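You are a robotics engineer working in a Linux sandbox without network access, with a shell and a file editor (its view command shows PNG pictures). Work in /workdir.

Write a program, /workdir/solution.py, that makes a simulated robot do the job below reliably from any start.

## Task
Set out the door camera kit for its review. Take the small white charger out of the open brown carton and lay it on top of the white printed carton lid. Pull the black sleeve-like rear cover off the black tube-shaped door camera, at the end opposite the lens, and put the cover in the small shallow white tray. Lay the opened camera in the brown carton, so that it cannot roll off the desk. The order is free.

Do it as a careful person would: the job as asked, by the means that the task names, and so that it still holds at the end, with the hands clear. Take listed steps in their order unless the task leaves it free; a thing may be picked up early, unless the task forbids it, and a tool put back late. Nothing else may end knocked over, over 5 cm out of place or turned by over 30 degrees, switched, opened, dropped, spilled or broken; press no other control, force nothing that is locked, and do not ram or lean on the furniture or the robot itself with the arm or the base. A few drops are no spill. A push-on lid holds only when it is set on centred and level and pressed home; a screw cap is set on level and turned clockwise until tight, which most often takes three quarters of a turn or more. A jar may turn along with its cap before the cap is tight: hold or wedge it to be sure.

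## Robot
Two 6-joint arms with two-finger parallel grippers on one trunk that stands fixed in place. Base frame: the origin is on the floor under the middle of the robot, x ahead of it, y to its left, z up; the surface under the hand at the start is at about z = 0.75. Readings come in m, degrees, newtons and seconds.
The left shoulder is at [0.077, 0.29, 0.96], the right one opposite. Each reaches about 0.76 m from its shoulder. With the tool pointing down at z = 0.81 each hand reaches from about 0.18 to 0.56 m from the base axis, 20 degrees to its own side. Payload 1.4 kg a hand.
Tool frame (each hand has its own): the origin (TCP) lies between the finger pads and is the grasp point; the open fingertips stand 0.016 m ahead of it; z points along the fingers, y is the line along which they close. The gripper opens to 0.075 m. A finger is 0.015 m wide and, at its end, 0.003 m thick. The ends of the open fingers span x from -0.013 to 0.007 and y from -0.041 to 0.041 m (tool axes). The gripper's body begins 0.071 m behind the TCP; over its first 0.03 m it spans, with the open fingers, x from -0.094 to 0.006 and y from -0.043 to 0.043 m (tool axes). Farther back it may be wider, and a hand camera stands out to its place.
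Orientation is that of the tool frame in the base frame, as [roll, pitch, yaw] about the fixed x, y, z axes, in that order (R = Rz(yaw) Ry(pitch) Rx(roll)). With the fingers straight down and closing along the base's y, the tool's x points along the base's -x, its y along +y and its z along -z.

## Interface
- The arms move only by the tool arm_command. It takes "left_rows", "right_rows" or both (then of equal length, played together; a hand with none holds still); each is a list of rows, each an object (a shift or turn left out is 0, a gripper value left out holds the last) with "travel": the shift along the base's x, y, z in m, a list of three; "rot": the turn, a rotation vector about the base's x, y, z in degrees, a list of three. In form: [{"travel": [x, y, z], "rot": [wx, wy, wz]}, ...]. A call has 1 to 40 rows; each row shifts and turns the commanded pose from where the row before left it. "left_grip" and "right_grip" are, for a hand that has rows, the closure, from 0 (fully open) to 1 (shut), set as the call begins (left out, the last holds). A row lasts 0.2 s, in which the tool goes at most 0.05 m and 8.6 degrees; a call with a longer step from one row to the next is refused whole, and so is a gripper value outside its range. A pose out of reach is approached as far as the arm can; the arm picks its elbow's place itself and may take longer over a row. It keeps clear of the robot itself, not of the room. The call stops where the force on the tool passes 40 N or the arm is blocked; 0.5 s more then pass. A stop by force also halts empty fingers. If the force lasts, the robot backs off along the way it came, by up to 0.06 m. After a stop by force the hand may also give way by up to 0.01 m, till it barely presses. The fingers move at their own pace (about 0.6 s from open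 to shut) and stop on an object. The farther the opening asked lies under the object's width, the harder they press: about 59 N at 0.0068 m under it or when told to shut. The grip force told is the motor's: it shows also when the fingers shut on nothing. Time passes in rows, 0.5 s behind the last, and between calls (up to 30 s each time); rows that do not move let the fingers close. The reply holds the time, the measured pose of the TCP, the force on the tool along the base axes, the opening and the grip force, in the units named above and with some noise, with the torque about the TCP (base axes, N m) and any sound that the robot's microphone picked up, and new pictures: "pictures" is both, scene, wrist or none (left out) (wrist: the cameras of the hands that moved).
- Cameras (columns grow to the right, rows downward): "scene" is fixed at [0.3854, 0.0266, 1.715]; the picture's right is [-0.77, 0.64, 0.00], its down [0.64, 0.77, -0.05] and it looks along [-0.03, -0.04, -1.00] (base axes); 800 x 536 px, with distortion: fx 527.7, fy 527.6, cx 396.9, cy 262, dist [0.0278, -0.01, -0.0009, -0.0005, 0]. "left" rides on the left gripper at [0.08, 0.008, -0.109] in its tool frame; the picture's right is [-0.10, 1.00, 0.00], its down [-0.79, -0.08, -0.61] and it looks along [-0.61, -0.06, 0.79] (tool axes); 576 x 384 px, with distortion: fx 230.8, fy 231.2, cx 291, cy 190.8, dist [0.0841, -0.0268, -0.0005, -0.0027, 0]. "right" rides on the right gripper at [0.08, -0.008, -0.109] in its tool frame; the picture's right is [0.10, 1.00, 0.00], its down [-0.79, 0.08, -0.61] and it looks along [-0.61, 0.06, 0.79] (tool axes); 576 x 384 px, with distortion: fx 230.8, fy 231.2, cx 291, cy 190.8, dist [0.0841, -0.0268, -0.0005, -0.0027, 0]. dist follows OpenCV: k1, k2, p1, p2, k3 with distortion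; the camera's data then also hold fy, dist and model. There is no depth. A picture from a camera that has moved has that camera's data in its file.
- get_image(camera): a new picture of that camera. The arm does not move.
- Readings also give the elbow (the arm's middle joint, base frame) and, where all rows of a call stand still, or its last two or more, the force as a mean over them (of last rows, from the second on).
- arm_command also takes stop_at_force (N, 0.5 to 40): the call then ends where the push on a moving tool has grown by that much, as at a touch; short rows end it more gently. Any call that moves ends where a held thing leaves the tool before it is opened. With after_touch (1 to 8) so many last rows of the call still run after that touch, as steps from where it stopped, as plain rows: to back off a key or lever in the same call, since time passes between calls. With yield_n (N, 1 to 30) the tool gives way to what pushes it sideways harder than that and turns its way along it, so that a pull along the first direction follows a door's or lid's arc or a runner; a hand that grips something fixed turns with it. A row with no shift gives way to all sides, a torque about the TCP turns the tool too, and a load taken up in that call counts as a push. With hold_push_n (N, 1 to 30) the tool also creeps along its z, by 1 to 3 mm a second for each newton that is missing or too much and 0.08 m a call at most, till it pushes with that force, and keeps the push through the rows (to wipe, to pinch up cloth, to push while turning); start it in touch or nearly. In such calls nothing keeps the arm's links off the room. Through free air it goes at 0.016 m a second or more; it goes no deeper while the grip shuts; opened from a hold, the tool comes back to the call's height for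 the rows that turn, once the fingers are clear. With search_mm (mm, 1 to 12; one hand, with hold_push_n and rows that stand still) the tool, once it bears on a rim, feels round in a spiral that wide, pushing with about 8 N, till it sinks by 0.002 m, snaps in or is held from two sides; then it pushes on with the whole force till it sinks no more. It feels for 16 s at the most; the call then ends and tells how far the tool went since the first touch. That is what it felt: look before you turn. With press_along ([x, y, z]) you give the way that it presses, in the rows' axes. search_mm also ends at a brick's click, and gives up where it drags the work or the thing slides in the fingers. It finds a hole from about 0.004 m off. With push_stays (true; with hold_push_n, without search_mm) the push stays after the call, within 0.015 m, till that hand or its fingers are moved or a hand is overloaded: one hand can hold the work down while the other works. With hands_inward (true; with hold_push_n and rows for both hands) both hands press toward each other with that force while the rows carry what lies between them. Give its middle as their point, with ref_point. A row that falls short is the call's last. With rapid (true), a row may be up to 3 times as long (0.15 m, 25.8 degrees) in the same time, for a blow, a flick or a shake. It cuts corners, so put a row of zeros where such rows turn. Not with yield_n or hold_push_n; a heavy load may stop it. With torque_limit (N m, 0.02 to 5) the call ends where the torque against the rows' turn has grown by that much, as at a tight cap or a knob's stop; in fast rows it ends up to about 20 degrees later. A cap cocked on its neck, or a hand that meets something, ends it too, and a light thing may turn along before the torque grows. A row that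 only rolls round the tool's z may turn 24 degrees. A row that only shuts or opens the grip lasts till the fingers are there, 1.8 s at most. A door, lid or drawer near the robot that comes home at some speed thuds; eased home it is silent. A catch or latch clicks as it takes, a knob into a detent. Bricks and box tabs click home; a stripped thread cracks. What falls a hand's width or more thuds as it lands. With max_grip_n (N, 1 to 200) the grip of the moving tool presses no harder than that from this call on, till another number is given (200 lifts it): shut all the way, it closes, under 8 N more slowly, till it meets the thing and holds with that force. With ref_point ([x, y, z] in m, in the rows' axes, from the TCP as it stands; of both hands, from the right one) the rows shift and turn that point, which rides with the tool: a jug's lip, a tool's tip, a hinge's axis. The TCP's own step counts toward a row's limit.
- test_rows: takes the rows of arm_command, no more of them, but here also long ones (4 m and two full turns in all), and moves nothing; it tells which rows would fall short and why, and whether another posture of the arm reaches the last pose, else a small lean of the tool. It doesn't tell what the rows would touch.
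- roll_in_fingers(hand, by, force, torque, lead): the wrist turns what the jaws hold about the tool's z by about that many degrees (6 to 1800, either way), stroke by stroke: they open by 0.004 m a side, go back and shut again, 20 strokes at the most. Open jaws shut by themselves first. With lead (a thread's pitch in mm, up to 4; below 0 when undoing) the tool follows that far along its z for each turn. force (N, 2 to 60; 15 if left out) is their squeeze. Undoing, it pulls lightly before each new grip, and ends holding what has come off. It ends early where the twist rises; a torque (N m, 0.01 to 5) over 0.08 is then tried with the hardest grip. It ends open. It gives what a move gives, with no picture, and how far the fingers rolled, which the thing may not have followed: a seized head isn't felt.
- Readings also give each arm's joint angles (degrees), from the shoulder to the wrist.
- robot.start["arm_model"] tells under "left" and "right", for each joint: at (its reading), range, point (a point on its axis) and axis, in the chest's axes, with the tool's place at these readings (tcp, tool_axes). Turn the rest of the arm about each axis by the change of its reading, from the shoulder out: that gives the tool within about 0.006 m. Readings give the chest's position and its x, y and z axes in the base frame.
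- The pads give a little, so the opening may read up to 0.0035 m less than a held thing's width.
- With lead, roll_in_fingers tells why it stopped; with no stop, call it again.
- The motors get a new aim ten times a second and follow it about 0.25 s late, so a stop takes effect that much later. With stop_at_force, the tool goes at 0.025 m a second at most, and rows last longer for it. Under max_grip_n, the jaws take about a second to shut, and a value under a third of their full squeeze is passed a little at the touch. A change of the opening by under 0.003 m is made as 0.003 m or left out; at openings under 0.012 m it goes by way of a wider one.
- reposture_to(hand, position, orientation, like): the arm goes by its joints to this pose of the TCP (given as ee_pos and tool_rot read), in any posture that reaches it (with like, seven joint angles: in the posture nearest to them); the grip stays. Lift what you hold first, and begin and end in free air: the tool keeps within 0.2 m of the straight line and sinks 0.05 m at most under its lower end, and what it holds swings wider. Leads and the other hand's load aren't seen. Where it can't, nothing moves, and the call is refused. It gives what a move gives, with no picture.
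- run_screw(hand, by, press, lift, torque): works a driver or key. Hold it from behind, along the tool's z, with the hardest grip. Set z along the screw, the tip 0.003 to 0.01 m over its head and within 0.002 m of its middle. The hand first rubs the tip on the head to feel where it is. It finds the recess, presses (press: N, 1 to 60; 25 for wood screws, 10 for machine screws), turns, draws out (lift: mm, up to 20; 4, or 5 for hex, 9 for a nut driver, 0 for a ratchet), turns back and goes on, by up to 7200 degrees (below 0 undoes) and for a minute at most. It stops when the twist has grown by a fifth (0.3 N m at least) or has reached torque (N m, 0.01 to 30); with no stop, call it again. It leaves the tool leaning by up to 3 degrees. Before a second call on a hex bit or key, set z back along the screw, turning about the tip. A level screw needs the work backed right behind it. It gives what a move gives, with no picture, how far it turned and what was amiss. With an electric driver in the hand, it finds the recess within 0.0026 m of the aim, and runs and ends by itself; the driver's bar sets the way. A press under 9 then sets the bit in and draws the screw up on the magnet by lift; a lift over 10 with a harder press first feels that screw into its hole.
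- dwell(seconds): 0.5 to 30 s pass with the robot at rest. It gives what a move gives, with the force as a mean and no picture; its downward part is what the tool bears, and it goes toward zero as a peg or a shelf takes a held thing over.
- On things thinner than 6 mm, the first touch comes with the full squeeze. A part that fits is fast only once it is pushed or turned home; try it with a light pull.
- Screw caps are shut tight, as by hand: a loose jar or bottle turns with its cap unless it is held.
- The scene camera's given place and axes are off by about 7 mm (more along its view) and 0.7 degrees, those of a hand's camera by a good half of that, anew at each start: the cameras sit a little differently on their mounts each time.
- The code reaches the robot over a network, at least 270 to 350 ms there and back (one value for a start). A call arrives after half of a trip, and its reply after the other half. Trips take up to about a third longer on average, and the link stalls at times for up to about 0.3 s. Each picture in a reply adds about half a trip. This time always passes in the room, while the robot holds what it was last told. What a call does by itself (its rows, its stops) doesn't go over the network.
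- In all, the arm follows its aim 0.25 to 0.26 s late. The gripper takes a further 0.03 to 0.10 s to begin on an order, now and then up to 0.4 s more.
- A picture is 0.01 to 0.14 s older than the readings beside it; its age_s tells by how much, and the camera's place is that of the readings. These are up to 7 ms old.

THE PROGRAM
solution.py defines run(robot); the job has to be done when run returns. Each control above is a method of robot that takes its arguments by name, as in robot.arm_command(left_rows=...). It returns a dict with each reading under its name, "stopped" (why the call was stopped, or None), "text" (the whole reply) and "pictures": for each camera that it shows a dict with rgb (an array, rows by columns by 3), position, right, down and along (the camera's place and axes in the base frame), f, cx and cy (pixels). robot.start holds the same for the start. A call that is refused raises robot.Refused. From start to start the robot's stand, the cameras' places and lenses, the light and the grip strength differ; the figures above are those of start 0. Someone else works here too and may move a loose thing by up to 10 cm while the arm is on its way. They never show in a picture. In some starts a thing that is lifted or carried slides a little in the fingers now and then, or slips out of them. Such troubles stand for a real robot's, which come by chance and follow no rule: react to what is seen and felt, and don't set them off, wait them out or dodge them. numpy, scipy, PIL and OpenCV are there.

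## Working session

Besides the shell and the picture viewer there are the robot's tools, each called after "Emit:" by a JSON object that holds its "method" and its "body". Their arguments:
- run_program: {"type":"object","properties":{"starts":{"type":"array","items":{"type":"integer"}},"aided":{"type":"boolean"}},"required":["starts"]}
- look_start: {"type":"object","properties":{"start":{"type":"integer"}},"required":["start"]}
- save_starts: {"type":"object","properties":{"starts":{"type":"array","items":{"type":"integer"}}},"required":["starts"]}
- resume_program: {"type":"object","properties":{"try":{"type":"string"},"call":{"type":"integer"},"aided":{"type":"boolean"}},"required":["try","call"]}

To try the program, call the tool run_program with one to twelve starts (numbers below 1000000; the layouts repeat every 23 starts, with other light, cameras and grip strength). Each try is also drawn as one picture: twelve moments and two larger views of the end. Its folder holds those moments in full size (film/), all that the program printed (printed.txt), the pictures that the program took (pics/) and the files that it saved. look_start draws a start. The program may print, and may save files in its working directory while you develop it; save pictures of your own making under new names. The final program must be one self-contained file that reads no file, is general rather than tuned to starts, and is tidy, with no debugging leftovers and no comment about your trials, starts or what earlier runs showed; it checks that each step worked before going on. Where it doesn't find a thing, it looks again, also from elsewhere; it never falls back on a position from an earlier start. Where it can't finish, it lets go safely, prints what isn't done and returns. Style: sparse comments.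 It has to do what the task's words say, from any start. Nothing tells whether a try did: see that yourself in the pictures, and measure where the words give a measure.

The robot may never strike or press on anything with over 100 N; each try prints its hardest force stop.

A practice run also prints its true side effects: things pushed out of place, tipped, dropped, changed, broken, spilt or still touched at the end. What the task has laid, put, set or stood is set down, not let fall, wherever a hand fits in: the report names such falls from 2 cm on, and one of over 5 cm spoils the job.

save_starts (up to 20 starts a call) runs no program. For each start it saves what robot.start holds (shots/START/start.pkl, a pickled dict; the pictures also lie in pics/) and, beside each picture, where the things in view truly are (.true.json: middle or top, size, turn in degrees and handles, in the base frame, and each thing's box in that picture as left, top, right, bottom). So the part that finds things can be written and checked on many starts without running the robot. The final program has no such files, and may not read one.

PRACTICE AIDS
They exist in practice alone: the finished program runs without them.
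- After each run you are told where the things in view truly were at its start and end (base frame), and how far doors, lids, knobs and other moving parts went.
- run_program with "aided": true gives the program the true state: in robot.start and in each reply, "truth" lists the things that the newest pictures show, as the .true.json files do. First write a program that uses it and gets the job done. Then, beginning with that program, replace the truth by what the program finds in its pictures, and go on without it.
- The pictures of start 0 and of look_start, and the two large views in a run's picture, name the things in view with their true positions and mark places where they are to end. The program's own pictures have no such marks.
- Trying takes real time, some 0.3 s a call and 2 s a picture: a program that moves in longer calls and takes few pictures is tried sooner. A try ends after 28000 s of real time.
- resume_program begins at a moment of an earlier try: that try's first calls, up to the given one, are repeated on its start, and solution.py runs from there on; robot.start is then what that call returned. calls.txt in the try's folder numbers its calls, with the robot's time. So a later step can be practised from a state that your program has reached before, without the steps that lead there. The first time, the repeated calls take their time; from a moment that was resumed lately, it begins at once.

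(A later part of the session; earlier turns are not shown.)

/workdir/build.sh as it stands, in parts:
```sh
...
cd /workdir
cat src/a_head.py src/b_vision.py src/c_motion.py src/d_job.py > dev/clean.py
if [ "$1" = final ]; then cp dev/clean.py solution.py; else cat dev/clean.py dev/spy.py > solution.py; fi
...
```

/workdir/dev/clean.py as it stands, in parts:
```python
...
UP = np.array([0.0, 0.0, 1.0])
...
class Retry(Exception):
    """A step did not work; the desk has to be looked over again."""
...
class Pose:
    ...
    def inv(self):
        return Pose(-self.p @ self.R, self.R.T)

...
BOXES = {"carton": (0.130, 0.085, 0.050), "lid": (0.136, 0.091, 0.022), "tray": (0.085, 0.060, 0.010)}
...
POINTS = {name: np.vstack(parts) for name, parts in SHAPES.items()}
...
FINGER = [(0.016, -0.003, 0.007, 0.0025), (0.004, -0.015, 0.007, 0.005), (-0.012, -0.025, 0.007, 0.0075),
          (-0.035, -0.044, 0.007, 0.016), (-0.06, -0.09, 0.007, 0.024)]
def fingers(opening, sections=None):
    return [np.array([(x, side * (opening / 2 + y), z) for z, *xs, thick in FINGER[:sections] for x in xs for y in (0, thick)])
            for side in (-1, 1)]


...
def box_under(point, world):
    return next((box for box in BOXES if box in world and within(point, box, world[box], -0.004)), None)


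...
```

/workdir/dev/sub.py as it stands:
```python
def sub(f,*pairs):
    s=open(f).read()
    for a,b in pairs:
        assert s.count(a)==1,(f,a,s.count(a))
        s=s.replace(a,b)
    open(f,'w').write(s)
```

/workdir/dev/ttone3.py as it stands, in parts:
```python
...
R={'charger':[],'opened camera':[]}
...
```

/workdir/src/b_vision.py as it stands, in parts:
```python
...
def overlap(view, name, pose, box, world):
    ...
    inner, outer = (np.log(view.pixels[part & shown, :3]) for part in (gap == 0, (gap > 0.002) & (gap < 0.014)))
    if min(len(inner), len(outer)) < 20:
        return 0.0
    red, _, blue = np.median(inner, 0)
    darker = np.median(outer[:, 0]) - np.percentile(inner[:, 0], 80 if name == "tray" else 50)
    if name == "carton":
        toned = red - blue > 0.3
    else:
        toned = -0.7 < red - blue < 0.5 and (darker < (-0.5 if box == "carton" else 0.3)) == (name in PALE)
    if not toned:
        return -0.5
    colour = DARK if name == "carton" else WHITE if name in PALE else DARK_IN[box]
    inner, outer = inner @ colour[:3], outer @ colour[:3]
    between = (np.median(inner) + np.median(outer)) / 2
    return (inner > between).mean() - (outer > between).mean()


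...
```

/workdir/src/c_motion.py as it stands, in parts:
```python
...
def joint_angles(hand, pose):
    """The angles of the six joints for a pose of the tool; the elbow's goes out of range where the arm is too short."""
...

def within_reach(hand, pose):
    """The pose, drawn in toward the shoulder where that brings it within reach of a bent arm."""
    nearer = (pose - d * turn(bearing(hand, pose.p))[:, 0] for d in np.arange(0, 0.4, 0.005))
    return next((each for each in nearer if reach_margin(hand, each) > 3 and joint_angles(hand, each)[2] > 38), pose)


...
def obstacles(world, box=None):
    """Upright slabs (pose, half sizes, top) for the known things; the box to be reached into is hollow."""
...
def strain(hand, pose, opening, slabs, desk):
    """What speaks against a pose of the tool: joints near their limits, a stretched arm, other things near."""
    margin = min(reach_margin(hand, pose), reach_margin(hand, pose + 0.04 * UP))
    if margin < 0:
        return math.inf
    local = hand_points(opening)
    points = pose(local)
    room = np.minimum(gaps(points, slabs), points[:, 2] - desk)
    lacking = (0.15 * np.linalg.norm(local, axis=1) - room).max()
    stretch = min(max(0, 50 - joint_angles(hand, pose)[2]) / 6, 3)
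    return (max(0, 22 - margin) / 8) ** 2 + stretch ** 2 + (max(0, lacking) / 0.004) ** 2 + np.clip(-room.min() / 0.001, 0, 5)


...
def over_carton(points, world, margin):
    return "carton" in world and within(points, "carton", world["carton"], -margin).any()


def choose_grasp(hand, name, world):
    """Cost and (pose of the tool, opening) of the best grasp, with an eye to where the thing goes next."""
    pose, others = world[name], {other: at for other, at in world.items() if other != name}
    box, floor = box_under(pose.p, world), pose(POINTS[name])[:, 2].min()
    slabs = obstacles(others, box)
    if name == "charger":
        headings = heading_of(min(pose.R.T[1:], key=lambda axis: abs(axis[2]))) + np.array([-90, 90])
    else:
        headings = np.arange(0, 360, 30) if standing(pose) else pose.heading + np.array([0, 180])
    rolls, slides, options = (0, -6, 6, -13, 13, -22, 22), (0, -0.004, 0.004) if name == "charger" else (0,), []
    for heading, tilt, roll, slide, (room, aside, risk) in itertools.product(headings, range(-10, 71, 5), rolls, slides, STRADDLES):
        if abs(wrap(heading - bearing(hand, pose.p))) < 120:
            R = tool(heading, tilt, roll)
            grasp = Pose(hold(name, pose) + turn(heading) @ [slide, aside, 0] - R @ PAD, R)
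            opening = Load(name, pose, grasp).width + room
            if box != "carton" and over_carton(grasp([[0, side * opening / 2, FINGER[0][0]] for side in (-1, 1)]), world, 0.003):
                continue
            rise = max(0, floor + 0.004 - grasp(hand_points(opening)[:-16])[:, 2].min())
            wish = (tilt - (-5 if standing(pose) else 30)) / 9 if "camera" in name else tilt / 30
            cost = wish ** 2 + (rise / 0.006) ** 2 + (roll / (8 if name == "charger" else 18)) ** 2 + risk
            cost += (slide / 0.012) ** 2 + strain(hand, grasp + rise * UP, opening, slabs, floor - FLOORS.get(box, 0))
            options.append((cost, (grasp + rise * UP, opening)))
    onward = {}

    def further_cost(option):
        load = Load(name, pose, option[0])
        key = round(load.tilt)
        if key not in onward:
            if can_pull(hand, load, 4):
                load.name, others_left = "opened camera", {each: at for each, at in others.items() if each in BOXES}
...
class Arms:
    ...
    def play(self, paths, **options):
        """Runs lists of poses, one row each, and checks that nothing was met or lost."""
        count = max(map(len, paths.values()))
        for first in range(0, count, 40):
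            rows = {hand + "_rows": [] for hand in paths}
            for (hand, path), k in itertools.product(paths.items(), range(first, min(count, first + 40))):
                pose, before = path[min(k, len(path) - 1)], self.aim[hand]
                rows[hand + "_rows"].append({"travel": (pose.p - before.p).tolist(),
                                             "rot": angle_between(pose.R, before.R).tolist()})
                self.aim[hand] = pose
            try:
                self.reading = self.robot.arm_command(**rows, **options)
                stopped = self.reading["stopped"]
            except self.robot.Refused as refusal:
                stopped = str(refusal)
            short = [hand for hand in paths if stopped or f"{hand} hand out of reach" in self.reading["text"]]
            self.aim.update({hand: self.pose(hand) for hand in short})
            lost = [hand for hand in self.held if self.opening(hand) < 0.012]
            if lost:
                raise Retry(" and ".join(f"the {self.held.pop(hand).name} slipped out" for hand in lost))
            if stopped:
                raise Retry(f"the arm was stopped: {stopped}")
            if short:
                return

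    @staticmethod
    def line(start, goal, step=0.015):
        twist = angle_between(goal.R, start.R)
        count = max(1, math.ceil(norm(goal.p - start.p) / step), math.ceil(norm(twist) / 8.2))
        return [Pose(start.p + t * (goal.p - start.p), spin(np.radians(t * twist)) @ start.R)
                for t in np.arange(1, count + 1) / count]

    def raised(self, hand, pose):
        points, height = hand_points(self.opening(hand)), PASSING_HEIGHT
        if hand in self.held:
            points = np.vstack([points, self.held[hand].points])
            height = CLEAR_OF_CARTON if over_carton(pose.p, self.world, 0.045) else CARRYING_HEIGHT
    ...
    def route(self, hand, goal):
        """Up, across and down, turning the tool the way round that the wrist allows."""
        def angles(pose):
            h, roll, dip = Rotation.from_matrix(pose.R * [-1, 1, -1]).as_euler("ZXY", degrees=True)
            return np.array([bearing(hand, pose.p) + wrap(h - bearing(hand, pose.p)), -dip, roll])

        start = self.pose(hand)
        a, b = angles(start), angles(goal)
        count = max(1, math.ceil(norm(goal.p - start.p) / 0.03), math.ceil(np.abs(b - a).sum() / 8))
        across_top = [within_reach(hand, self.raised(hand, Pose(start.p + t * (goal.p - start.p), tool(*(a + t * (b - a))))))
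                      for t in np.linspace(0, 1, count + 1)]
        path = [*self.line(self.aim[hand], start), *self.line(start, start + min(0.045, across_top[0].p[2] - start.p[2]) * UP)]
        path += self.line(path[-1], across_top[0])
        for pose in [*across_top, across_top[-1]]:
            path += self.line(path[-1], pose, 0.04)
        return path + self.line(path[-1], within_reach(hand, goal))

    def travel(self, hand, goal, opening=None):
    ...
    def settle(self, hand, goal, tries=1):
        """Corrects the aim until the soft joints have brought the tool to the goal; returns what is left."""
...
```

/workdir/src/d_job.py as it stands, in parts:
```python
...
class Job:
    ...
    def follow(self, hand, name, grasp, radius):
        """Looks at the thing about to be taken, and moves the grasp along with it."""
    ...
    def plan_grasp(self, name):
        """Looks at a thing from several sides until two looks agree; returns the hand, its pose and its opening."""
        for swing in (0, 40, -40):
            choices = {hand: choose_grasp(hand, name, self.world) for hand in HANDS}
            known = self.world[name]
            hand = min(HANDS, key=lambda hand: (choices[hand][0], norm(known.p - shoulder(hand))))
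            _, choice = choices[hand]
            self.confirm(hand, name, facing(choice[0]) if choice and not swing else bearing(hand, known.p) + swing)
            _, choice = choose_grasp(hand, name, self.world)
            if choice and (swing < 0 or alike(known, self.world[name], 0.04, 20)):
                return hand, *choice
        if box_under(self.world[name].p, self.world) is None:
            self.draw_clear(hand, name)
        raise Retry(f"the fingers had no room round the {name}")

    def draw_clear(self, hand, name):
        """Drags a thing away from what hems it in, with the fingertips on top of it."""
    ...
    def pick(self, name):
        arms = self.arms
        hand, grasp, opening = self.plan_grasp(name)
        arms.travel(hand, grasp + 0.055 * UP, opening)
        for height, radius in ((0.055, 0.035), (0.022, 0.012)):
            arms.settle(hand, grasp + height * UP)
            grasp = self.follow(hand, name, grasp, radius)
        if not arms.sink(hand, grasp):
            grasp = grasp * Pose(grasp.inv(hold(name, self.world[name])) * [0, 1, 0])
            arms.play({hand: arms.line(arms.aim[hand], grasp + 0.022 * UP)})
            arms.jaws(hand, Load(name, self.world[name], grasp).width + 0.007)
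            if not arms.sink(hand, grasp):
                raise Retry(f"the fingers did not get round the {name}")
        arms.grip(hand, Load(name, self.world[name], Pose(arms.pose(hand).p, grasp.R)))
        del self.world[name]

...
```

```bash
cd /workdir; ls dev runs | head -120; cat dev/sub.py; cat dev/spy.py; cat drop.sh inj.sh
```

```text
dev:
aided1.py
c_motion_old.py
clean.py
clr.py
crop.py
data.py
drep.py
dropper.py
drops.py
e1.py
e2.py
elbow.py
ends.py
f.py
fing.py
first.py
geo.py
gr.py
inject.py
kin0.py
lib0.py
lift.py
lv.py
m.py
mont.py
mover.py
movers.py
pics.py
pl.py
plan.py
reachmap.py
rep.py
replay.py
resume.py
scores.py
show.py
show2.py
slide.py
slips.py
solution_aided.py
spy.py
src_026
src_028
stack.py
sub.py
t.py
t39.py
t42.py
tab.py
tcarton.py
tcarton2.py
tcarton3.py
tcarton4.py
tcover.py
tdropg.py
tgrasp.py
thand.py
tmargin.py
tpost.py
tr.py
trace.py
tscene.py
tscene2.py
tsurvey.py
ttone.py
ttone2.py
ttone3.py
ttrack.py
ttube.py
upright.py
vis.py
when.py
why.py
zoom.py
zv.py

runs:
003_start0
004_start0
005_start1
006_start10
006_start12
006_start19
006_start2
006_start24
006_start3
006_start4
006_start5
006_start6
006_start7
007_start0
007_start1
008_start1
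008_start11
008_start13
008_start2
008_start3
008_start7
008_start8
008_start9
009_start101
009_start2345
009_start314159
009_start40417
009_start500009
009_start650123
009_start77777
009_start999331
010_start0
011_start0
012_start14
012_start15
012_start16
012_start3
013_start15
013_start17
013_start18
013_start20
013_start21
def sub(f,*pairs):
    s=open(f).read()
    for a,b in pairs:
        assert s.count(a)==1,(f,a,s.count(a))
        s=s.replace(a,b)
    open(f,'w').write(s)


# ======== dev logging
import pickle, inspect as _inspect, time as _time, traceback as _tb
LOG = []
def _tag():
    out = []
    for f in _inspect.stack(0)[2:]:
        if f.function in ('pick','put_down','pull_cover','lay','survey','hunt','inspect','follow','confirm','take_cover','stand_by','grip','line_up','sink','plan_grasp','draw_clear','release','settle','travel','shift','view','finish'):
            L = f.frame.f_locals
            out.append(f.function + (':' + L['name'] if f.function in ('pick','inspect','hunt') else ':' + L['load'].name if f.function=='put_down' and 'load' in L else ''))
    return '/'.join(out[::-1])
class Spy:
    def __init__(s, robot):
        s.r = robot; s.start = robot.start; s.Refused = robot.Refused
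        LOG.append(dict(tag='start', call='start', kw={}, r=dict(robot.start), notes=[]))
    def __getattr__(s, k):
        def f(**kw):
            r = getattr(s.r, k)(**kw)
            r2 = {a: b for a, b in r.items() if a != 'text'}
            r2['heard'] = r.get('heard','') + ' '.join(l[:150] for l in r['text'].split('\n') if ' hand ' in l[:12])
            LOG.append(dict(tag=_tag(), call=k, kw={a: b for a, b in kw.items() if 'rows' not in a}, r=r2, notes=[], aim={h: (JOB[0].arms.aim[h].p, JOB[0].arms.aim[h].R) for h in HANDS}))
            return {a: b for a, b in r.items() if a != 'truth'}
        return f
JOB = []
_ji = Job.__init__
def _init(self, robot): JOB.append(self); _ji(self, robot)
Job.__init__ = _init
def _p(p): return None if p is None else (p.p, p.R)
_bf = best_fit
def best_fit(view, name, world, rough, spread):
    q, p = _bf(view, name, world, rough, spread)
    LOG[-1]['notes'].append(dict(kind='fit', name=name, score=q, pose=_p(p), cam=_p(view.camera), world={k: _p(v) for k, v in world.items()})); return q, p
_tr = track
def track(view, name, model, pose, radius, leniency=0.0):
    global fit
    f0 = fit; rec = []
    def f(*a): r = f0(*a); rec.append(r); return r
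    fit = f
    try: p = _tr(view, name, model, pose, radius, leniency)
    finally: fit = f0
    q, b = max(rec, key=lambda r: r[0])
    pts = model(b, view.camera.p, 0.003)[0]
    LOG[-1]['notes'].append(dict(kind='track', name=name, score=q, pose=_p(b), prior=_p(pose), cam=_p(view.camera), pts=pts)); return p
_ll = lying_on_lid
def lying_on_lid(view, pose, bare):
    p = _ll(view, pose, bare); LOG[-1]['notes'].append(dict(kind='onlid', score=float(p is not None), pose=_p(p), lid=_p(pose), cam=_p(view.camera))); return p
_run = run
_print = print
def print(*a):
    _print(f'[{len(LOG)-1}]', *a); LOG[-1]['notes'].append(dict(kind='print', text=' '.join(map(str, a))))
def run(robot):
    t = _time.process_time()
    try: _run(Spy(robot))
    except Exception: _print(_tb.format_exc()[-900:])
    _print(f'calls {len(LOG)} cpu {_time.process_time()-t:.0f}')
    pickle.dump(LOG, open('log.pkl', 'wb'))
#!/bin/bash
cd /workdir; ./build.sh >/dev/null
echo -e "\n$1" >> solution.py; cat dev/dropper.py >> solution.py; python3 -m py_compile solution.py; rm -rf __pycache__; wc -l solution.py
#!/bin/bash
# inj.sh SEED CHANCE DROPS
cd /workdir; ./build.sh >/dev/null
echo -e "\nSEED=$1; CHANCE=$2; DROPS=$3" >> solution.py; cat dev/inject.py >> solution.py; python3 -m py_compile solution.py; rm -rf __pycache__; wc -l solution.py
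```

```bash
cd /workdir; cat dev/dropper.py 2>/dev/null; cat dev/tdropg.py; cat dev/tgrasp.py; cat dev/lv.py; cat dev/ttone3.py
```

```text
# ======== dev: drop a thing in or near the carton again and again
_pd = Job.put_down
STATE = dict(left=DROPS, rng=None)
def _put(self, hand, box):
    load = self.arms.held[hand]
    if STATE['rng'] is None: STATE['rng'] = np.random.default_rng(int(abs(self.arms.robot.start['right_ee_pos'][2]) * 1e7) + SEED)
    rng = STATE['rng']
    if load.name == WHAT and STATE['left'] and 'carton' in self.world:
        STATE['left'] -= 1
        c = self.world['carton']; side = np.sign(c.inv(self.world['lid'].p)[0]); inward = np.sign(c.inv(self.world['tray'].p)[1])
        spot = c([side * rng.uniform(*XR), inward * rng.uniform(*YR), 0])
        a = self.arms
        R = a.aim[hand].R
        R = turn(wrap(bearing(hand, spot) + rng.uniform(-50, 30) - facing(a.aim[hand]))) @ R
        goal = Pose([spot[0], spot[1], DESK], R); goal = goal - (goal * load.grip).p * [1, 1, 0] + spot * [1, 1, 0]
        goal = a.raised(hand, goal)
        a.travel(hand, goal - LOWER * UP); a.held.pop(hand); a.jaws(hand, 0.07)
        self.tries[WHAT] = 0
        raise Retry('DROPPED')
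    _pd(self, hand, box)
Job.put_down = _put
_i3 = Job.__init__
def _i4(self, robot):
    _i3(self, robot)
    for n in SKIP: self.tries[n] = 99
Job.__init__ = _i4
_run4 = run
from vis import *
import pickle,sys,glob,time
def P(t): return None if t is None else Pose(*t)
for run in sorted(sum([glob.glob('runs/'+g) for g in sys.argv[1:]],[])):
    log=pickle.load(open(run+'/log.pkl','rb')); want=False
    for k,l in enumerate(log):
        if want and l['tag'].endswith('view') and 'inspect' in l['tag']:
            want=False; ns=[n for n in l['notes'] if 'world' in n]
            w={a:P(b) for a,b in ns[-1]['world'].items()}; w['charger']=P(ns[-1]['pose']); box=box_under(w['charger'].p,w)
            s=f"{run[5:].replace('start','')}:{k} {box} {np.round(w['carton'].inv(w['charger'].p)*1000)}"
            for h in HANDS:
                t=time.time(); c,o=choose_grasp(h,'charger',w)
                if not o: s+=f' | {h} none'; continue
                g,op=o; sl=obstacles({a:b for a,b in w.items() if a!='charger'},box)
                hd,roll,dip=Rotation.from_matrix(g.R*[-1,1,-1]).as_euler('ZXY',degrees=True)
                tips=w['charger'].inv(g([[.002,q*op/2,.016] for q in (-1,1)]))
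                s+=f" | {h} c{c:.1f} h{hd:.0f} t{-dip:.0f} r{roll:.0f} op{op*1000:.0f} tips{np.round(tips*1000).astype(int).tolist()} clr{gaps(g(hand_points(op)),sl).min()*1000:.1f} {time.time()-t:.1f}s"
            print(s)
        if any(n['kind']=='print' and ('DROP' in n['text'] or 'slipped' in n['text']) for n in l['notes']): want=True
from vis import *
import pickle,sys,glob,time
def P(t): return None if t is None else Pose(*t)
for run in sorted(sum([glob.glob('runs/'+g) for g in sys.argv[1:]],[])):
    log=pickle.load(open(run+'/log.pkl','rb'))
    k=next(k for k,l in enumerate(log) if 'follow' in l['tag'])
    ns=[n for l in log[:k] for n in l['notes'] if 'world' in n]
    w={a:P(b) for a,b in ns[-1]['world'].items()}; w['charger']=P(ns[-1]['pose'])
    s=run[5:]+' '+str(np.round(w['carton'].p*1000))+str(np.round(w['carton'].inv(w['charger'].p)*1000))+f" dip{math.degrees(math.asin(-w['charger'].R[2,0])):.0f}"
    for h in HANDS:
        t=time.time(); c,o=choose_grasp(h,'charger',w)
        if not o: s+=f' | {h} none'; continue
        g,op=o; sl=obstacles({a:b for a,b in w.items() if a!='charger'},'carton')
        L=Load('charger',w['charger'],g)
        hd,roll,dip=Rotation.from_matrix(g.R*[-1,1,-1]).as_euler('ZXY',degrees=True)
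        s+=f" | {h} c{c:.1f} h{hd:.0f} t{-dip:.0f} r{roll:.0f} op{op*1000:.0f} pad{np.round(w['charger'].inv(g(PAD))*1000)} tip{np.round(w['charger'].inv(g([.002,0,.016]))*1000)} clr{gaps(g(hand_points(op)),sl).min()*1000:.1f} {time.time()-t:.1f}s"
    print(s)
"""lv.py RUN [from to] : text trace + montage of pictures with fits"""
from vis import *
from mont import mont
import sys,pickle
np.set_printoptions(precision=3,suppress=True,linewidth=200)
def P(t): return None if t is None else Pose(*t)
def overlay(l,c,k,scale=1):
    pic=l['r']['pictures'][c]; v=View(pic)
    im=np.ascontiguousarray((255*(pic['rgb'][:,:,::-1]/255.)**.65).astype(np.uint8)); im=cv2.resize(im,None,fx=2,fy=2,interpolation=cv2.INTER_CUBIC)
    for n in l['notes']:
        if n['kind']=='print' or n['pose'] is None: continue
        v.camera=P(n['cam']); p=P(n['pose'])
        if n['kind']=='fit':
            w={a:P(b) for a,b in n['world'].items()}; b=None if n['name'] in BOXES else box_under(p.p,w)
            pts=edges(n['name'],b,w.get(b))(p,v.camera.p,0.004)[0]
        elif n['kind']=='track': pts=n['pts']
        else: pts=p.p[None]
        q=v.project(pts)*2+.5
        for u in q:
            if np.abs(u).max()<5000: cv2.circle(im,(int(u[0]*16),int(u[1]*16)),22,(0,255,0),-1,cv2.LINE_AA,4)
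        cv2.putText(im,f"{n['score']:.2f}",(int(q[:,0].max()),int(q[:,1].mean())),0,0.9,(0,0,255),2)
    if c=='scene': im=im[230:1000,0:1152]
    im=cv2.resize(im,(576,384),interpolation=cv2.INTER_AREA)
    cv2.putText(im,f"{k} {l['tag'].replace('look_closely','lc')[:46]}",(5,372),0,0.6,(0,255,255),2)
    return im
if __name__=='__main__':
    log=pickle.load(open(f'runs/{sys.argv[1]}/log.pkl','rb'))
    a,b=(int(sys.argv[2]),int(sys.argv[3])) if len(sys.argv)>3 else (1,9999)
    verbose='-v' in sys.argv; ims=[]
    for k,l in list(enumerate(log))[a:b]:
        r=l['r']; T={t['name']:t for t in r.get('truth',[])}; w=true_world(T); s=''
        for n in l['notes']:
            if n['kind']=='print': s+=' !!'+n['text']; continue
            s+=f" |{n.get('name',n['kind'])[:6]} {n['score']:.2f}"
            nm=n.get('name') or ('cover' if 'pull' in l['tag'] else 'charger' if n['kind']=='onlid' else GOALS[l['tag'].split('/')[0][9:]] if 'line_up' in l['tag'] else l['tag'].split('/')[0].split(':')[-1])
            if n['pose'] is not None and nm in w: s+=' d'+str(np.round((n['pose'][0]-w[nm].p)*1000).astype(int)).replace('  ',' ')+f' h{wrap(P(n["pose"]).heading-w[nm].heading):.0f}'
            elif n['pose'] is not None: s+=' '+str(n['pose'][0])
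        if verbose and 'left_ee_pos' in r:
            for h in HANDS:
                if norm(l['aim'][h][0]-log[k-1].get('aim',l['aim'])[h][0])>1e-6 or h+'_grip' in l['kw']: s=f" {h[0]}{np.array(r[h+'_ee_pos'])} lag{np.round((r[h+'_ee_pos']-l['aim'][h][0])*1000).astype(int)} o{r[h+'_opening']*1000:.1f} F{np.round(r[h+'_wrist_force']).astype(int)}"+s
        s+=' '+(r.get('stopped') or '')+' '+r.get('heard','')
        if s.strip(): print(k,l['tag'].replace('look_closely','lc').replace('put_down','pd'),s)
        for c in r.get('pictures',{}): ims.append(overlay(l,c,k))
    if ims:
        cols=min(len(ims),3 if len(ims)<=9 else 4 if len(ims)<=16 else 5); cv2.imwrite('v/a.png',mont(ims,cols,min(1,1900/576/cols)))
from vis import *
import pickle,sys,glob
def P(t): return None if t is None else Pose(*t)
def stats(view,name,pose,world):
    def painted(parts):
        mask = np.zeros(view.pixels.shape[:2], np.uint8)
        for part in parts: cv2.fillConvexPoly(mask, cv2.convexHull(np.round(view.project(part) * 8).astype(np.int32)), 1, shift=3)
        return mask
    face=lambda z: painted([world['carton'](rim("carton", 0.002, z, 0.005)[0])])>0
    shape=painted(map(pose,SHAPES[name])); shown=(view.pixels[...,3]>0)&face(.05)
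    gap = cv2.distanceTransform(1 - shape, cv2.DIST_L2, 3) * view.pixel_size(pose.p)
    inner, outer = (np.log(view.pixels[part & shown, :3]) for part in (gap == 0, (gap > 0.002) & (gap < 0.014)))
    if min(len(inner),len(outer))<20: return None
    allc=np.log(view.pixels[shown&(gap>0.002),:3])
    r,_,b=np.median(inner,0)
    return r-b, np.median(outer[:,0])-np.median(inner[:,0]), np.median(outer[:,2])-b, np.percentile(outer[:,0],25)-r, np.median(allc[:,2])-b
R={'charger':[],'opened camera':[]}
for run in sorted(sum([glob.glob('runs/'+g) for g in sys.argv[1:]],[])):
    try: log=pickle.load(open(run+'/log.pkl','rb'))
    except Exception: continue
    T={}; seen=set()
    for k,l in enumerate(log):
        T.update({t['name']:t for t in l['r'].get('truth',[])}); tw=true_world(T)
        for n in l['notes']:
            if n['kind']=='fit' and n['name'] in R and n['pose'] is not None and 'world' in n and n['name'] in tw:
                w={a:P(b) for a,b in n['world'].items()}; p=P(n['pose'])
                if box_under(p.p,w)!='carton' or norm((p.p-tw[n['name']].p)[:2])>.03: continue
                c,pic=list(l['r']['pictures'].items())[0]; key=(n['name'],tuple(np.round(p.p/.01)),tuple(np.round(n['cam'][0]/.03)))
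                if key in seen: continue
                seen.add(key); v=View(pic); v.camera=P(n['cam']); s=stats(v,'charger' if n['name']=='charger' else n['name'],p,w)
                if s: R[n['name']].append((*s,run[5:].replace('start','')+':'+str(k)))
np.set_printoptions(precision=2,suppress=True,linewidth=200)
for n,r in R.items():
    a=np.array([x[:5] for x in r]); print(n,len(a)); print(np.percentile(a,[0,1,5,50,95,99,100],axis=0).T)
for x in sorted(R['charger'],key=lambda x:-x[1])[:12]: print(np.array(x[:5]),x[5])
```

```bash
cd /workdir; cp -r src dev/src_031; cat > /tmp/e.py <<'EOF'
from sub import sub
sub('src/b_vision.py', ('(darker < (-0.5 if box == "carton" else 0.3))', '(darker < (-0.36 if box == "carton" else 0.3))'))
sub('src/c_motion.py',
('''def within_reach(hand, pose):''', '''def elbow(hand, pose):
    return joint_angles(hand, pose)[2]


def within_reach(hand, pose):'''),
('joint_angles(hand, each)[2] > 38), pose)', 'elbow(hand, each) > 42), pose)'),
('50 - joint_angles(hand, pose)[2])', '50 - elbow(hand, pose))'),
('''def choose_grasp(hand, name, world):''', '''def deep_in_carton(name, world):
    pose = world[name]
    return box_under(pose.p, world) == "carton" and pose(POINTS[name])[:, 2].max() < world["carton"].p[2] + 0.03


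def off_the_walls(grasp, opening, carton, margin):
    """The least shift that brings the fingertips so far inside the carton."""
    tips, half = carton.inv(grasp(np.vstack(fingers(opening, 1))))[:, :2], np.array(BOXES["carton"][:2]) / 2 - margin
    return carton.R[:, :2] @ (np.minimum(0, half - tips.max(0)) + np.maximum(0, -half - tips.min(0)))


def choose_grasp(hand, name, world):'''),
('''    slabs = obstacles(others, box)
    if name == "charger":''', '''    slabs, deep = obstacles(others, box), deep_in_carton(name, world)
    if name == "charger":'''),
('''            if box != "carton" and over_carton(grasp([[0, side * opening / 2, FINGER[0][0]] for side in (-1, 1)]), world, 0.003):
                continue
''', '''            if (off_the_walls(grasp, opening, world[box], -0.006 if deep else 0.002).any() if box == "carton"
                    else over_carton(grasp(np.vstack(fingers(opening, 1))), world, 0.002)):
                continue
'''),
('''            options.append((cost, (grasp + rise * UP, opening)))''', '''            options.append((cost / 2 if deep else cost, (grasp + rise * UP, opening)))'''),
('''            if stopped:
                raise Retry(f"the arm was stopped: {stopped}")
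            if short:
                return
''', '''            if stopped:
                for hand in paths:
                    self.draw_in(hand)
                raise Retry(f"the arm was stopped: {stopped}")
            if short:
                return

    def draw_in(self, hand):
        """Bends an arm by its joints if it is stretched so far that friction reads as a push."""
        if elbow(hand, self.pose(hand)) < 36:
            goal = within_reach(hand, self.pose(hand) + 0.05 * UP)
            angles = Rotation.from_matrix(goal.R).as_euler("xyz", degrees=True)
            with contextlib.suppress(self.robot.Refused):
                self.reading = self.robot.reposture_to(hand=hand, position=goal.p.tolist(), orientation=angles.tolist())
            self.aim[hand] = self.pose(hand)
'''),
('''        path = [*self.line(self.aim[hand], start), *self.line(start, start + min(0.045, across_top[0].p[2] - start.p[2]) * UP)]
''', '''        rise = self.line(start, start + min(0.045, across_top[0].p[2] - start.p[2]) * UP)
        path = self.line(self.aim[hand], start) + [pose for pose in rise if elbow(hand, pose) > 34]
'''))
sub('src/d_job.py',
('''        if box_under(self.world[name].p, self.world) is None:
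            self.draw_clear(hand, name)''', '''        if not deep_in_carton(name, self.world):
            self.draw_clear(hand, name)'''),
('''        arms.travel(hand, grasp + 0.055 * UP, opening)
        for height, radius in ((0.055, 0.035), (0.022, 0.012)):
            arms.settle(hand, grasp + height * UP)
            grasp = self.follow(hand, name, grasp, radius)
''', '''        deep = deep_in_carton(name, self.world)
        inward = off_the_walls(grasp, opening, self.world["carton"], 0.012) if deep else 0
        arms.travel(hand, grasp + inward + 0.055 * UP, opening)
        arms.settle(hand, grasp + inward + 0.055 * UP)
        grasp = self.follow(hand, name, grasp, 0.035)
        if deep:
            # The fingers go in clear of the rim, and only then up to the wall.
            for shift in (inward + 0.055 * UP, inward + 0.026 * UP, 0.026 * UP):
                arms.settle(hand, grasp + shift)
        else:
            arms.settle(hand, grasp + 0.022 * UP)
            grasp = self.follow(hand, name, grasp, 0.012)
'''))
EOF
PYTHONPATH=dev python3 /tmp/e.py; ./build.sh; export OMP_NUM_THREADS=1; head -20 dev/vis.py; python3 dev/tdropg.py '030_*' 2>&1 | cut -c1-260
```

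```text
1354 solution.py
import os,cv2,numpy as np
G={}
for f in ('a_head','b_vision','c_motion'): exec(compile(open(f'src/{f}.py').read(),f,'exec'),G)
globals().update({k:v for k,v in G.items() if not k.startswith('__')})
def draw(view,items,half=None,size=480,label='',gamma=.6,centre=None):
    """items: list of (model,pose,colour)"""
    im=(255*(np.clip(view.pixels[:,:,2::-1]-8,0,255)/255.)**gamma)
    im=(im*(0.7+0.3*view.pixels[:,:,3:])).astype(np.uint8)
    P=[view.project(m(p,view.camera.p,0.003)[0]) for m,p,_ in items]
    allp=np.vstack(P); c=(allp.min(0)+allp.max(0))/2 if centre is None else np.array(centre); h=half or np.ptp(allp,axis=0).max()*0.62+6
    s=size/(2*h); M=np.array([[s,0,size/2-s*c[0]],[0,s,size/2-s*c[1]]])
    o=cv2.warpAffine(im,M,(size,size),flags=cv2.INTER_CUBIC)
    for q,(_,_,col) in zip(P,items):
        for u in q@M[:,:2].T+M[:,2]:
            if np.abs(u).max()<5000: cv2.circle(o,(int(u[0]*16),int(u[1]*16)),20,col,-1,cv2.LINE_AA,4)
    cv2.putText(o,label,(4,16),0,0.5,(0,0,0),3); cv2.putText(o,label,(4,16),0,0.5,(0,255,255),1)
    return o
def hand_pose(r,h): return Pose(r[h+'_ee_pos'],Rotation.from_euler('xyz',r[h+'_tool_rot'],degrees=True).as_matrix())
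def true_world(T):
    w={}
030_3:20 carton [-22.   6.  15.] | left c4.4 h-36 t10 r-6 op55 tips[[-14, -29, 0], [-14, 26, -6]] clr1.7 1.0s | right c16.6 h-36 t10 r22 op55 tips[[-14, -15, -5], [-14, 37, 16]] clr-3.2 0.9s
030_3:34 carton [-28.  -8.  15.] | left c8.5 h-3 t10 r0 op55 tips[[-14, -22, -6], [-14, 34, -6]] clr-3.8 0.8s | right c12.2 h-3 t35 r0 op68 tips[[-15, -34, -4], [-15, 34, -4]] clr-9.1 0.7s
030_3:50 carton [-28.   2.  17.] | left c9.0 h-13 t5 r-6 op55 tips[[-15, -29, -1], [-15, 26, -6]] clr-4.8 0.8s | right c12.2 h-13 t35 r0 op55 tips[[-7, -28, -4], [-7, 28, -4]] clr-7.9 0.7s
030_47:22 carton [-15.  27.  15.] | left c13.7 h49 t5 r-6 op55 tips[[-23, -35, 0], [-23, 20, -6]] clr-9.9 0.6s | right c20.6 h49 t40 r-13 op55 tips[[-14, -36, 9], [-14, 18, -3]] clr-9.4 0.2s
030_47:89 carton [-24.  27.  22.] | left c26.9 h-26 t10 r-13 op39 tips[[-18, -4, 28], [-18, -14, -10]] clr-9.4 0.4s | right none
030_47:103 carton [-23.  31.  20.] | left none | right none
030_60:20 carton [-27.  12.  17.] | left c6.4 h45 t10 r6 op55 tips[[-18, -32, -6], [-18, 23, 0]] clr-0.7 1.3s | right c13.8 h45 t40 r-6 op68 tips[[-14, -35, 3], [-14, 32, -4]] clr-9.4 0.8s
030_60:34 carton [12.  7. 17.] | left c3.7 h-24 t5 r6 op68 tips[[-15, -32, -6], [-15, 35, 1]] clr-0.4 1.0s | right none
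030_60:48 carton [-15.   2.  15.] | left c2.9 h-24 t5 r0 op55 tips[[-15, -28, -7], [-15, 28, -7]] clr2.5 0.9s | right none
030_61:18 carton [-13.  10.  10.] | left c2.0 h-45 t5 r0 op68 tips[[-15, -34, -7], [-15, 34, -7]] clr2.6 1.1s | right none
030_61:79 carton [ -1. -11.  12.] | left c5.2 h85 t15 r-6 op55 tips[[-12, 29, 0], [-12, -26, -5]] clr0.4 2.2s | right none
030_61:95 carton [-11.   2.  12.] | left c6.9 h62 t25 r0 op55 tips[[-14, 28, -6], [-14, -28, -5]] clr-2.1 2.5s | right none
030_62:20 carton [-50.  -4.  20.] | left c23.2 h-54 t20 r6 op39 tips[[-19, -13, 12], [-19, -9, -27]] clr-8.4 0.6s | right none
030_62:34 carton [-28.  -7.  13.] | left c4.3 h-59 t5 r-6 op55 tips[[-19, -23, -1], [-19, 32, -6]] clr6.2 1.8s | right c26.3 h121 t40 r-22 op55 tips[[-14, 25, 18], [-14, -27, -3]] clr-9.4 1.2s
030_63:20 carton [-8.  3. 11.] | left c6.7 h13 t15 r6 op55 tips[[-12, -32, -5], [-12, 23, 0]] clr-0.6 0.9s | right none
030_63:36 None [-272.  -22.   19.] | left c4.0 h-44 t-0 r0 op68 tips[[-27, 34, -2], [-26, -34, -2]] clr1.2 1.1s | right c3.9 h-44 t-0 r0 op68 tips[[-27, 34, -2], [-26, -34, -2]] clr1.2 1.8s
030_65:19 carton [-42.   3.  13.] | left c13.2 h-41 t15 r0 op55 tips[[-20, -22, -6], [-20, 34, -6]] clr-9.7 0.4s | right none
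030_66:18 carton [-36.  13.  18.] | left c5.9 h-50 t10 r-6 op55 tips[[-14, -23, 0], [-14, 32, -6]] clr-0.3 0.7s | right none
030_66:55 carton [-19.  -4.  16.] | left c3.5 h-45 t10 r0 op55 tips[[-22, -22, -6], [-22, 34, -6]] clr6.2 0.9s | right none
030_66:69 carton [ -5. -10.   9.] | left c5.8 h-1 t20 r6 op55 tips[[-15, -26, -5], [-15, 29, 0]] clr-0.1 0.9s | right none
```

```bash
cd /workdir; export OMP_NUM_THREADS=1; python3 dev/tgrasp.py '027_*' '028_*' 2>&1 | cut -c1-260 | head -14; ls runs/030_start3; cat runs/030_start3/*.txt | grep -i -m3 "force" | cut -c1-300
```

```text
027_start12079 [545. 169. 747.][-1. 16. 28.] dip59 | left c1.1 h-46 t10 r0 op68 pad[-12.   0.   3.] tip[-2.  0. -7.] clr8.9 1.5s | right none
027_start2069 [585. 206. 750.][ 0. 17. 30.] dip61 | left c1.4 h-43 t15 r0 op68 pad[-12.   0.   3.] tip[-1. -0. -5.] clr6.6 1.4s | right none
027_start6073 [552. 167. 751.][-1. 16. 28.] dip61 | left c1.1 h-47 t10 r0 op68 pad[-12.   0.   3.] tip[-2. -0. -6.] clr8.2 1.3s | right none
028_start3 [549.  92. 754.][ 1. 16. 29.] dip59 | left c1.2 h-46 t15 r0 op68 pad[-12.   0.   3.] tip[-1. -0. -6.] clr7.3 1.1s | right none
028_start60 [546. 177. 746.][-0. 18. 31.] dip63 | left c1.0 h-43 t5 r0 op68 pad[-12.   0.   4.] tip[-2. -0. -7.] clr8.1 1.5s | right none
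028_start61 [584. 206. 750.][ 1. 16. 29.] dip60 | left c1.3 h-43 t15 r0 op68 pad[-12.  -0.   3.] tip[-1.  0. -6.] clr7.5 1.1s | right none
028_start63 [586. 210. 747.][ 1. 15. 27.] dip59 | left c1.2 h-43 t15 r0 op68 pad[-12.  -0.   3.] tip[-1. -0. -6.] clr7.9 1.0s | right none
calls.txt
film
film.png
log.pkl
pics
printed.txt
solution.py
[69] Looking again: the arm was stopped: stopped in row 4 (left hand): the force on the tool passed its limit at 40 N (the readings are from after the stop); the commanded pose is now the measured one.
[70] Looking again: the arm was stopped: stopped in row 4 (left hand): the force on the tool passed its limit at 40 N (the readings are from after the stop); the commanded pose is now the measured one.
[71] Looking again: the arm was stopped: stopped in row 4 (left hand): the force on the tool passed its limit at 40 N (the readings are from after the stop); the commanded pose is now the measured one.
```

```bash
cd /workdir; cat > /tmp/e.py <<'EOF'
from sub import sub
sub('src/c_motion.py',
('''    pose = world[name]
    return box_under(pose.p, world) == "carton" and pose(POINTS[name])[:, 2].max() < world["carton"].p[2] + 0.03
''','''    return box_under(world[name].p, world) == "carton" and np.ptp(world[name](POINTS[name])[:, 2]) < 0.037
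'''))
EOF
PYTHONPATH=dev python3 /tmp/e.py; ./drop.sh "SEED=3; DROPS=3; WHAT='charger'; SKIP=['camera']; XR=(-0.02,0.05); YR=(-0.015,0.025); LOWER=0.03"; export OMP_NUM_THREADS=1; python3 dev/tdropg.py '030_*' 2>&1 | cut -c1-130; cat dev/drops.py; cat dev/rep.py
```

```text
1384 solution.py
030_3:20 carton [-22.   6.  15.] | left c4.4 h-36 t10 r-6 op55 tips[[-14, -29, 0], [-14, 26, -6]] clr1.7 1.0s | right c16.6 h-36 t
030_3:34 carton [-28.  -8.  15.] | left c8.5 h-3 t10 r0 op55 tips[[-14, -22, -6], [-14, 34, -6]] clr-3.8 0.9s | right c12.2 h-3 t3
030_3:50 carton [-28.   2.  17.] | left c9.0 h-13 t5 r-6 op55 tips[[-15, -29, -1], [-15, 26, -6]] clr-4.8 0.9s | right c12.2 h-13 
030_47:22 carton [-15.  27.  15.] | left c13.7 h49 t5 r-6 op55 tips[[-23, -35, 0], [-23, 20, -6]] clr-9.9 0.5s | right c20.6 h49 t
030_47:89 carton [-24.  27.  22.] | left c26.9 h-26 t10 r-13 op39 tips[[-18, -4, 28], [-18, -14, -10]] clr-9.4 0.3s | right none
030_47:103 carton [-23.  31.  20.] | left none | right none
030_60:20 carton [-27.  12.  17.] | left c6.4 h45 t10 r6 op55 tips[[-18, -32, -6], [-18, 23, 0]] clr-0.7 2.4s | right c13.8 h45 t4
030_60:34 carton [12.  7. 17.] | left c3.7 h-24 t5 r6 op68 tips[[-15, -32, -6], [-15, 35, 1]] clr-0.4 1.0s | right none
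030_60:48 carton [-15.   2.  15.] | left c2.9 h-24 t5 r0 op55 tips[[-15, -28, -7], [-15, 28, -7]] clr2.5 1.5s | right none
030_61:18 carton [-13.  10.  10.] | left c2.0 h-45 t5 r0 op68 tips[[-15, -34, -7], [-15, 34, -7]] clr2.6 1.0s | right none
030_61:79 carton [ -1. -11.  12.] | left c5.2 h85 t15 r-6 op55 tips[[-12, 29, 0], [-12, -26, -5]] clr0.4 1.3s | right none
030_61:95 carton [-11.   2.  12.] | left c6.9 h62 t25 r0 op55 tips[[-14, 28, -6], [-14, -28, -5]] clr-2.1 1.3s | right none
030_62:20 carton [-50.  -4.  20.] | left c23.2 h-54 t20 r6 op39 tips[[-19, -13, 12], [-19, -9, -27]] clr-8.4 0.3s | right none
030_62:34 carton [-28.  -7.  13.] | left c4.3 h-59 t5 r-6 op55 tips[[-19, -23, -1], [-19, 32, -6]] clr6.2 0.9s | right c26.3 h121 
030_63:20 carton [-8.  3. 11.] | left c6.7 h13 t15 r6 op55 tips[[-12, -32, -5], [-12, 23, 0]] clr-0.6 0.9s | right none
030_63:36 None [-272.  -22.   19.] | left c4.0 h-44 t-0 r0 op68 tips[[-27, 34, -2], [-26, -34, -2]] clr1.2 1.0s | right c3.9 h-44 
030_65:19 carton [-42.   3.  13.] | left c13.2 h-41 t15 r0 op55 tips[[-20, -22, -6], [-20, 34, -6]] clr-9.7 0.5s | right none
030_66:18 carton [-36.  13.  18.] | left c5.9 h-50 t10 r-6 op55 tips[[-14, -23, 0], [-14, 32, -6]] clr-0.3 0.8s | right none
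030_66:55 carton [-19.  -4.  16.] | left c3.5 h-45 t10 r0 op55 tips[[-22, -22, -6], [-22, 34, -6]] clr6.2 0.8s | right none
030_66:69 carton [ -5. -10.   9.] | left c5.8 h-1 t20 r6 op55 tips[[-15, -26, -5], [-15, 29, 0]] clr-0.1 0.9s | right none
from vis import *
import pickle,sys,glob
from mont import mont
def P(t): return None if t is None else Pose(*t)
ims=[]
for run in sorted(sum([glob.glob('runs/'+g) for g in sys.argv[1:]],[])):
    log=pickle.load(open(run+'/log.pkl','rb')); T={}; want=False
    for k,l in enumerate(log):
        T.update({t['name']:t for t in l['r'].get('truth',[])})
        if want and l['tag'].endswith('view') and 'inspect' in l['tag']:
            want=False; c=list(l['r']['pictures'])[0]; v=View(l['r']['pictures'][c]); w=true_world(T)
            ns=[n for n in l['notes'] if 'cam' in n]; v.camera=P(ns[-1]['cam'])
            t=T['usb charger']; loc=np.round(w['carton'].inv(t['centre'])*1000).astype(int)
            ims.append(draw(v,[(edges('charger'),P(ns[-1]['pose']) or w['charger'],(0,255,0))],size=320,half=80,label=f"{run[5:].replace('start','')}:{k} {loc} {wrap(t['yaw']+90-w['carton'].heading):.0f} t{t['tilt']}"))
        if any(n['kind']=='print' and ('DROP' in n['text'] or 'slipped' in n['text']) for n in l['notes']): want=True
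cv2.imwrite('v/a.png',mont(ims,6))
from vis import *
import pickle,sys,glob
for run in sorted(sum([glob.glob('runs/'+g) for g in sys.argv[1:]],[]),key=lambda r:(r[5:8],int(r.split('start')[1]))):
    try: log=pickle.load(open(run+'/log.pkl','rb'))
    except Exception: continue
    T={}; ev=[]
    for k,l in enumerate(log):
        T.update({t['name']:t for t in l['r'].get('truth',[])})
        if l['tag'].endswith('/grip') and l['tag'].startswith('pick'): ev.append(l['tag'][5:8])
        if 'hunt' in l['tag'] and 'H' not in ev[-1:]: ev.append('H')
        ev+=['!'+n['text'][15:45] for n in l['notes'] if n['kind']=='print']
    w=true_world(T); s=''
    for a,b,k in (('cover','tray','rear cover'),('charger','lid','usb charger'),('camera','carton','door camera')):
        if a in w and b in w: s+=f" {a[:3]}{np.round(w[b].inv(w[a].p)*1000).astype(int)}h{wrap(2*(w[a].heading-w[b].heading))/2:.0f}t{T[k]['tilt']}"
    print(run[5:].replace('start',''),len(log),s,ev if ev!=['cha','cam'] else '')
```

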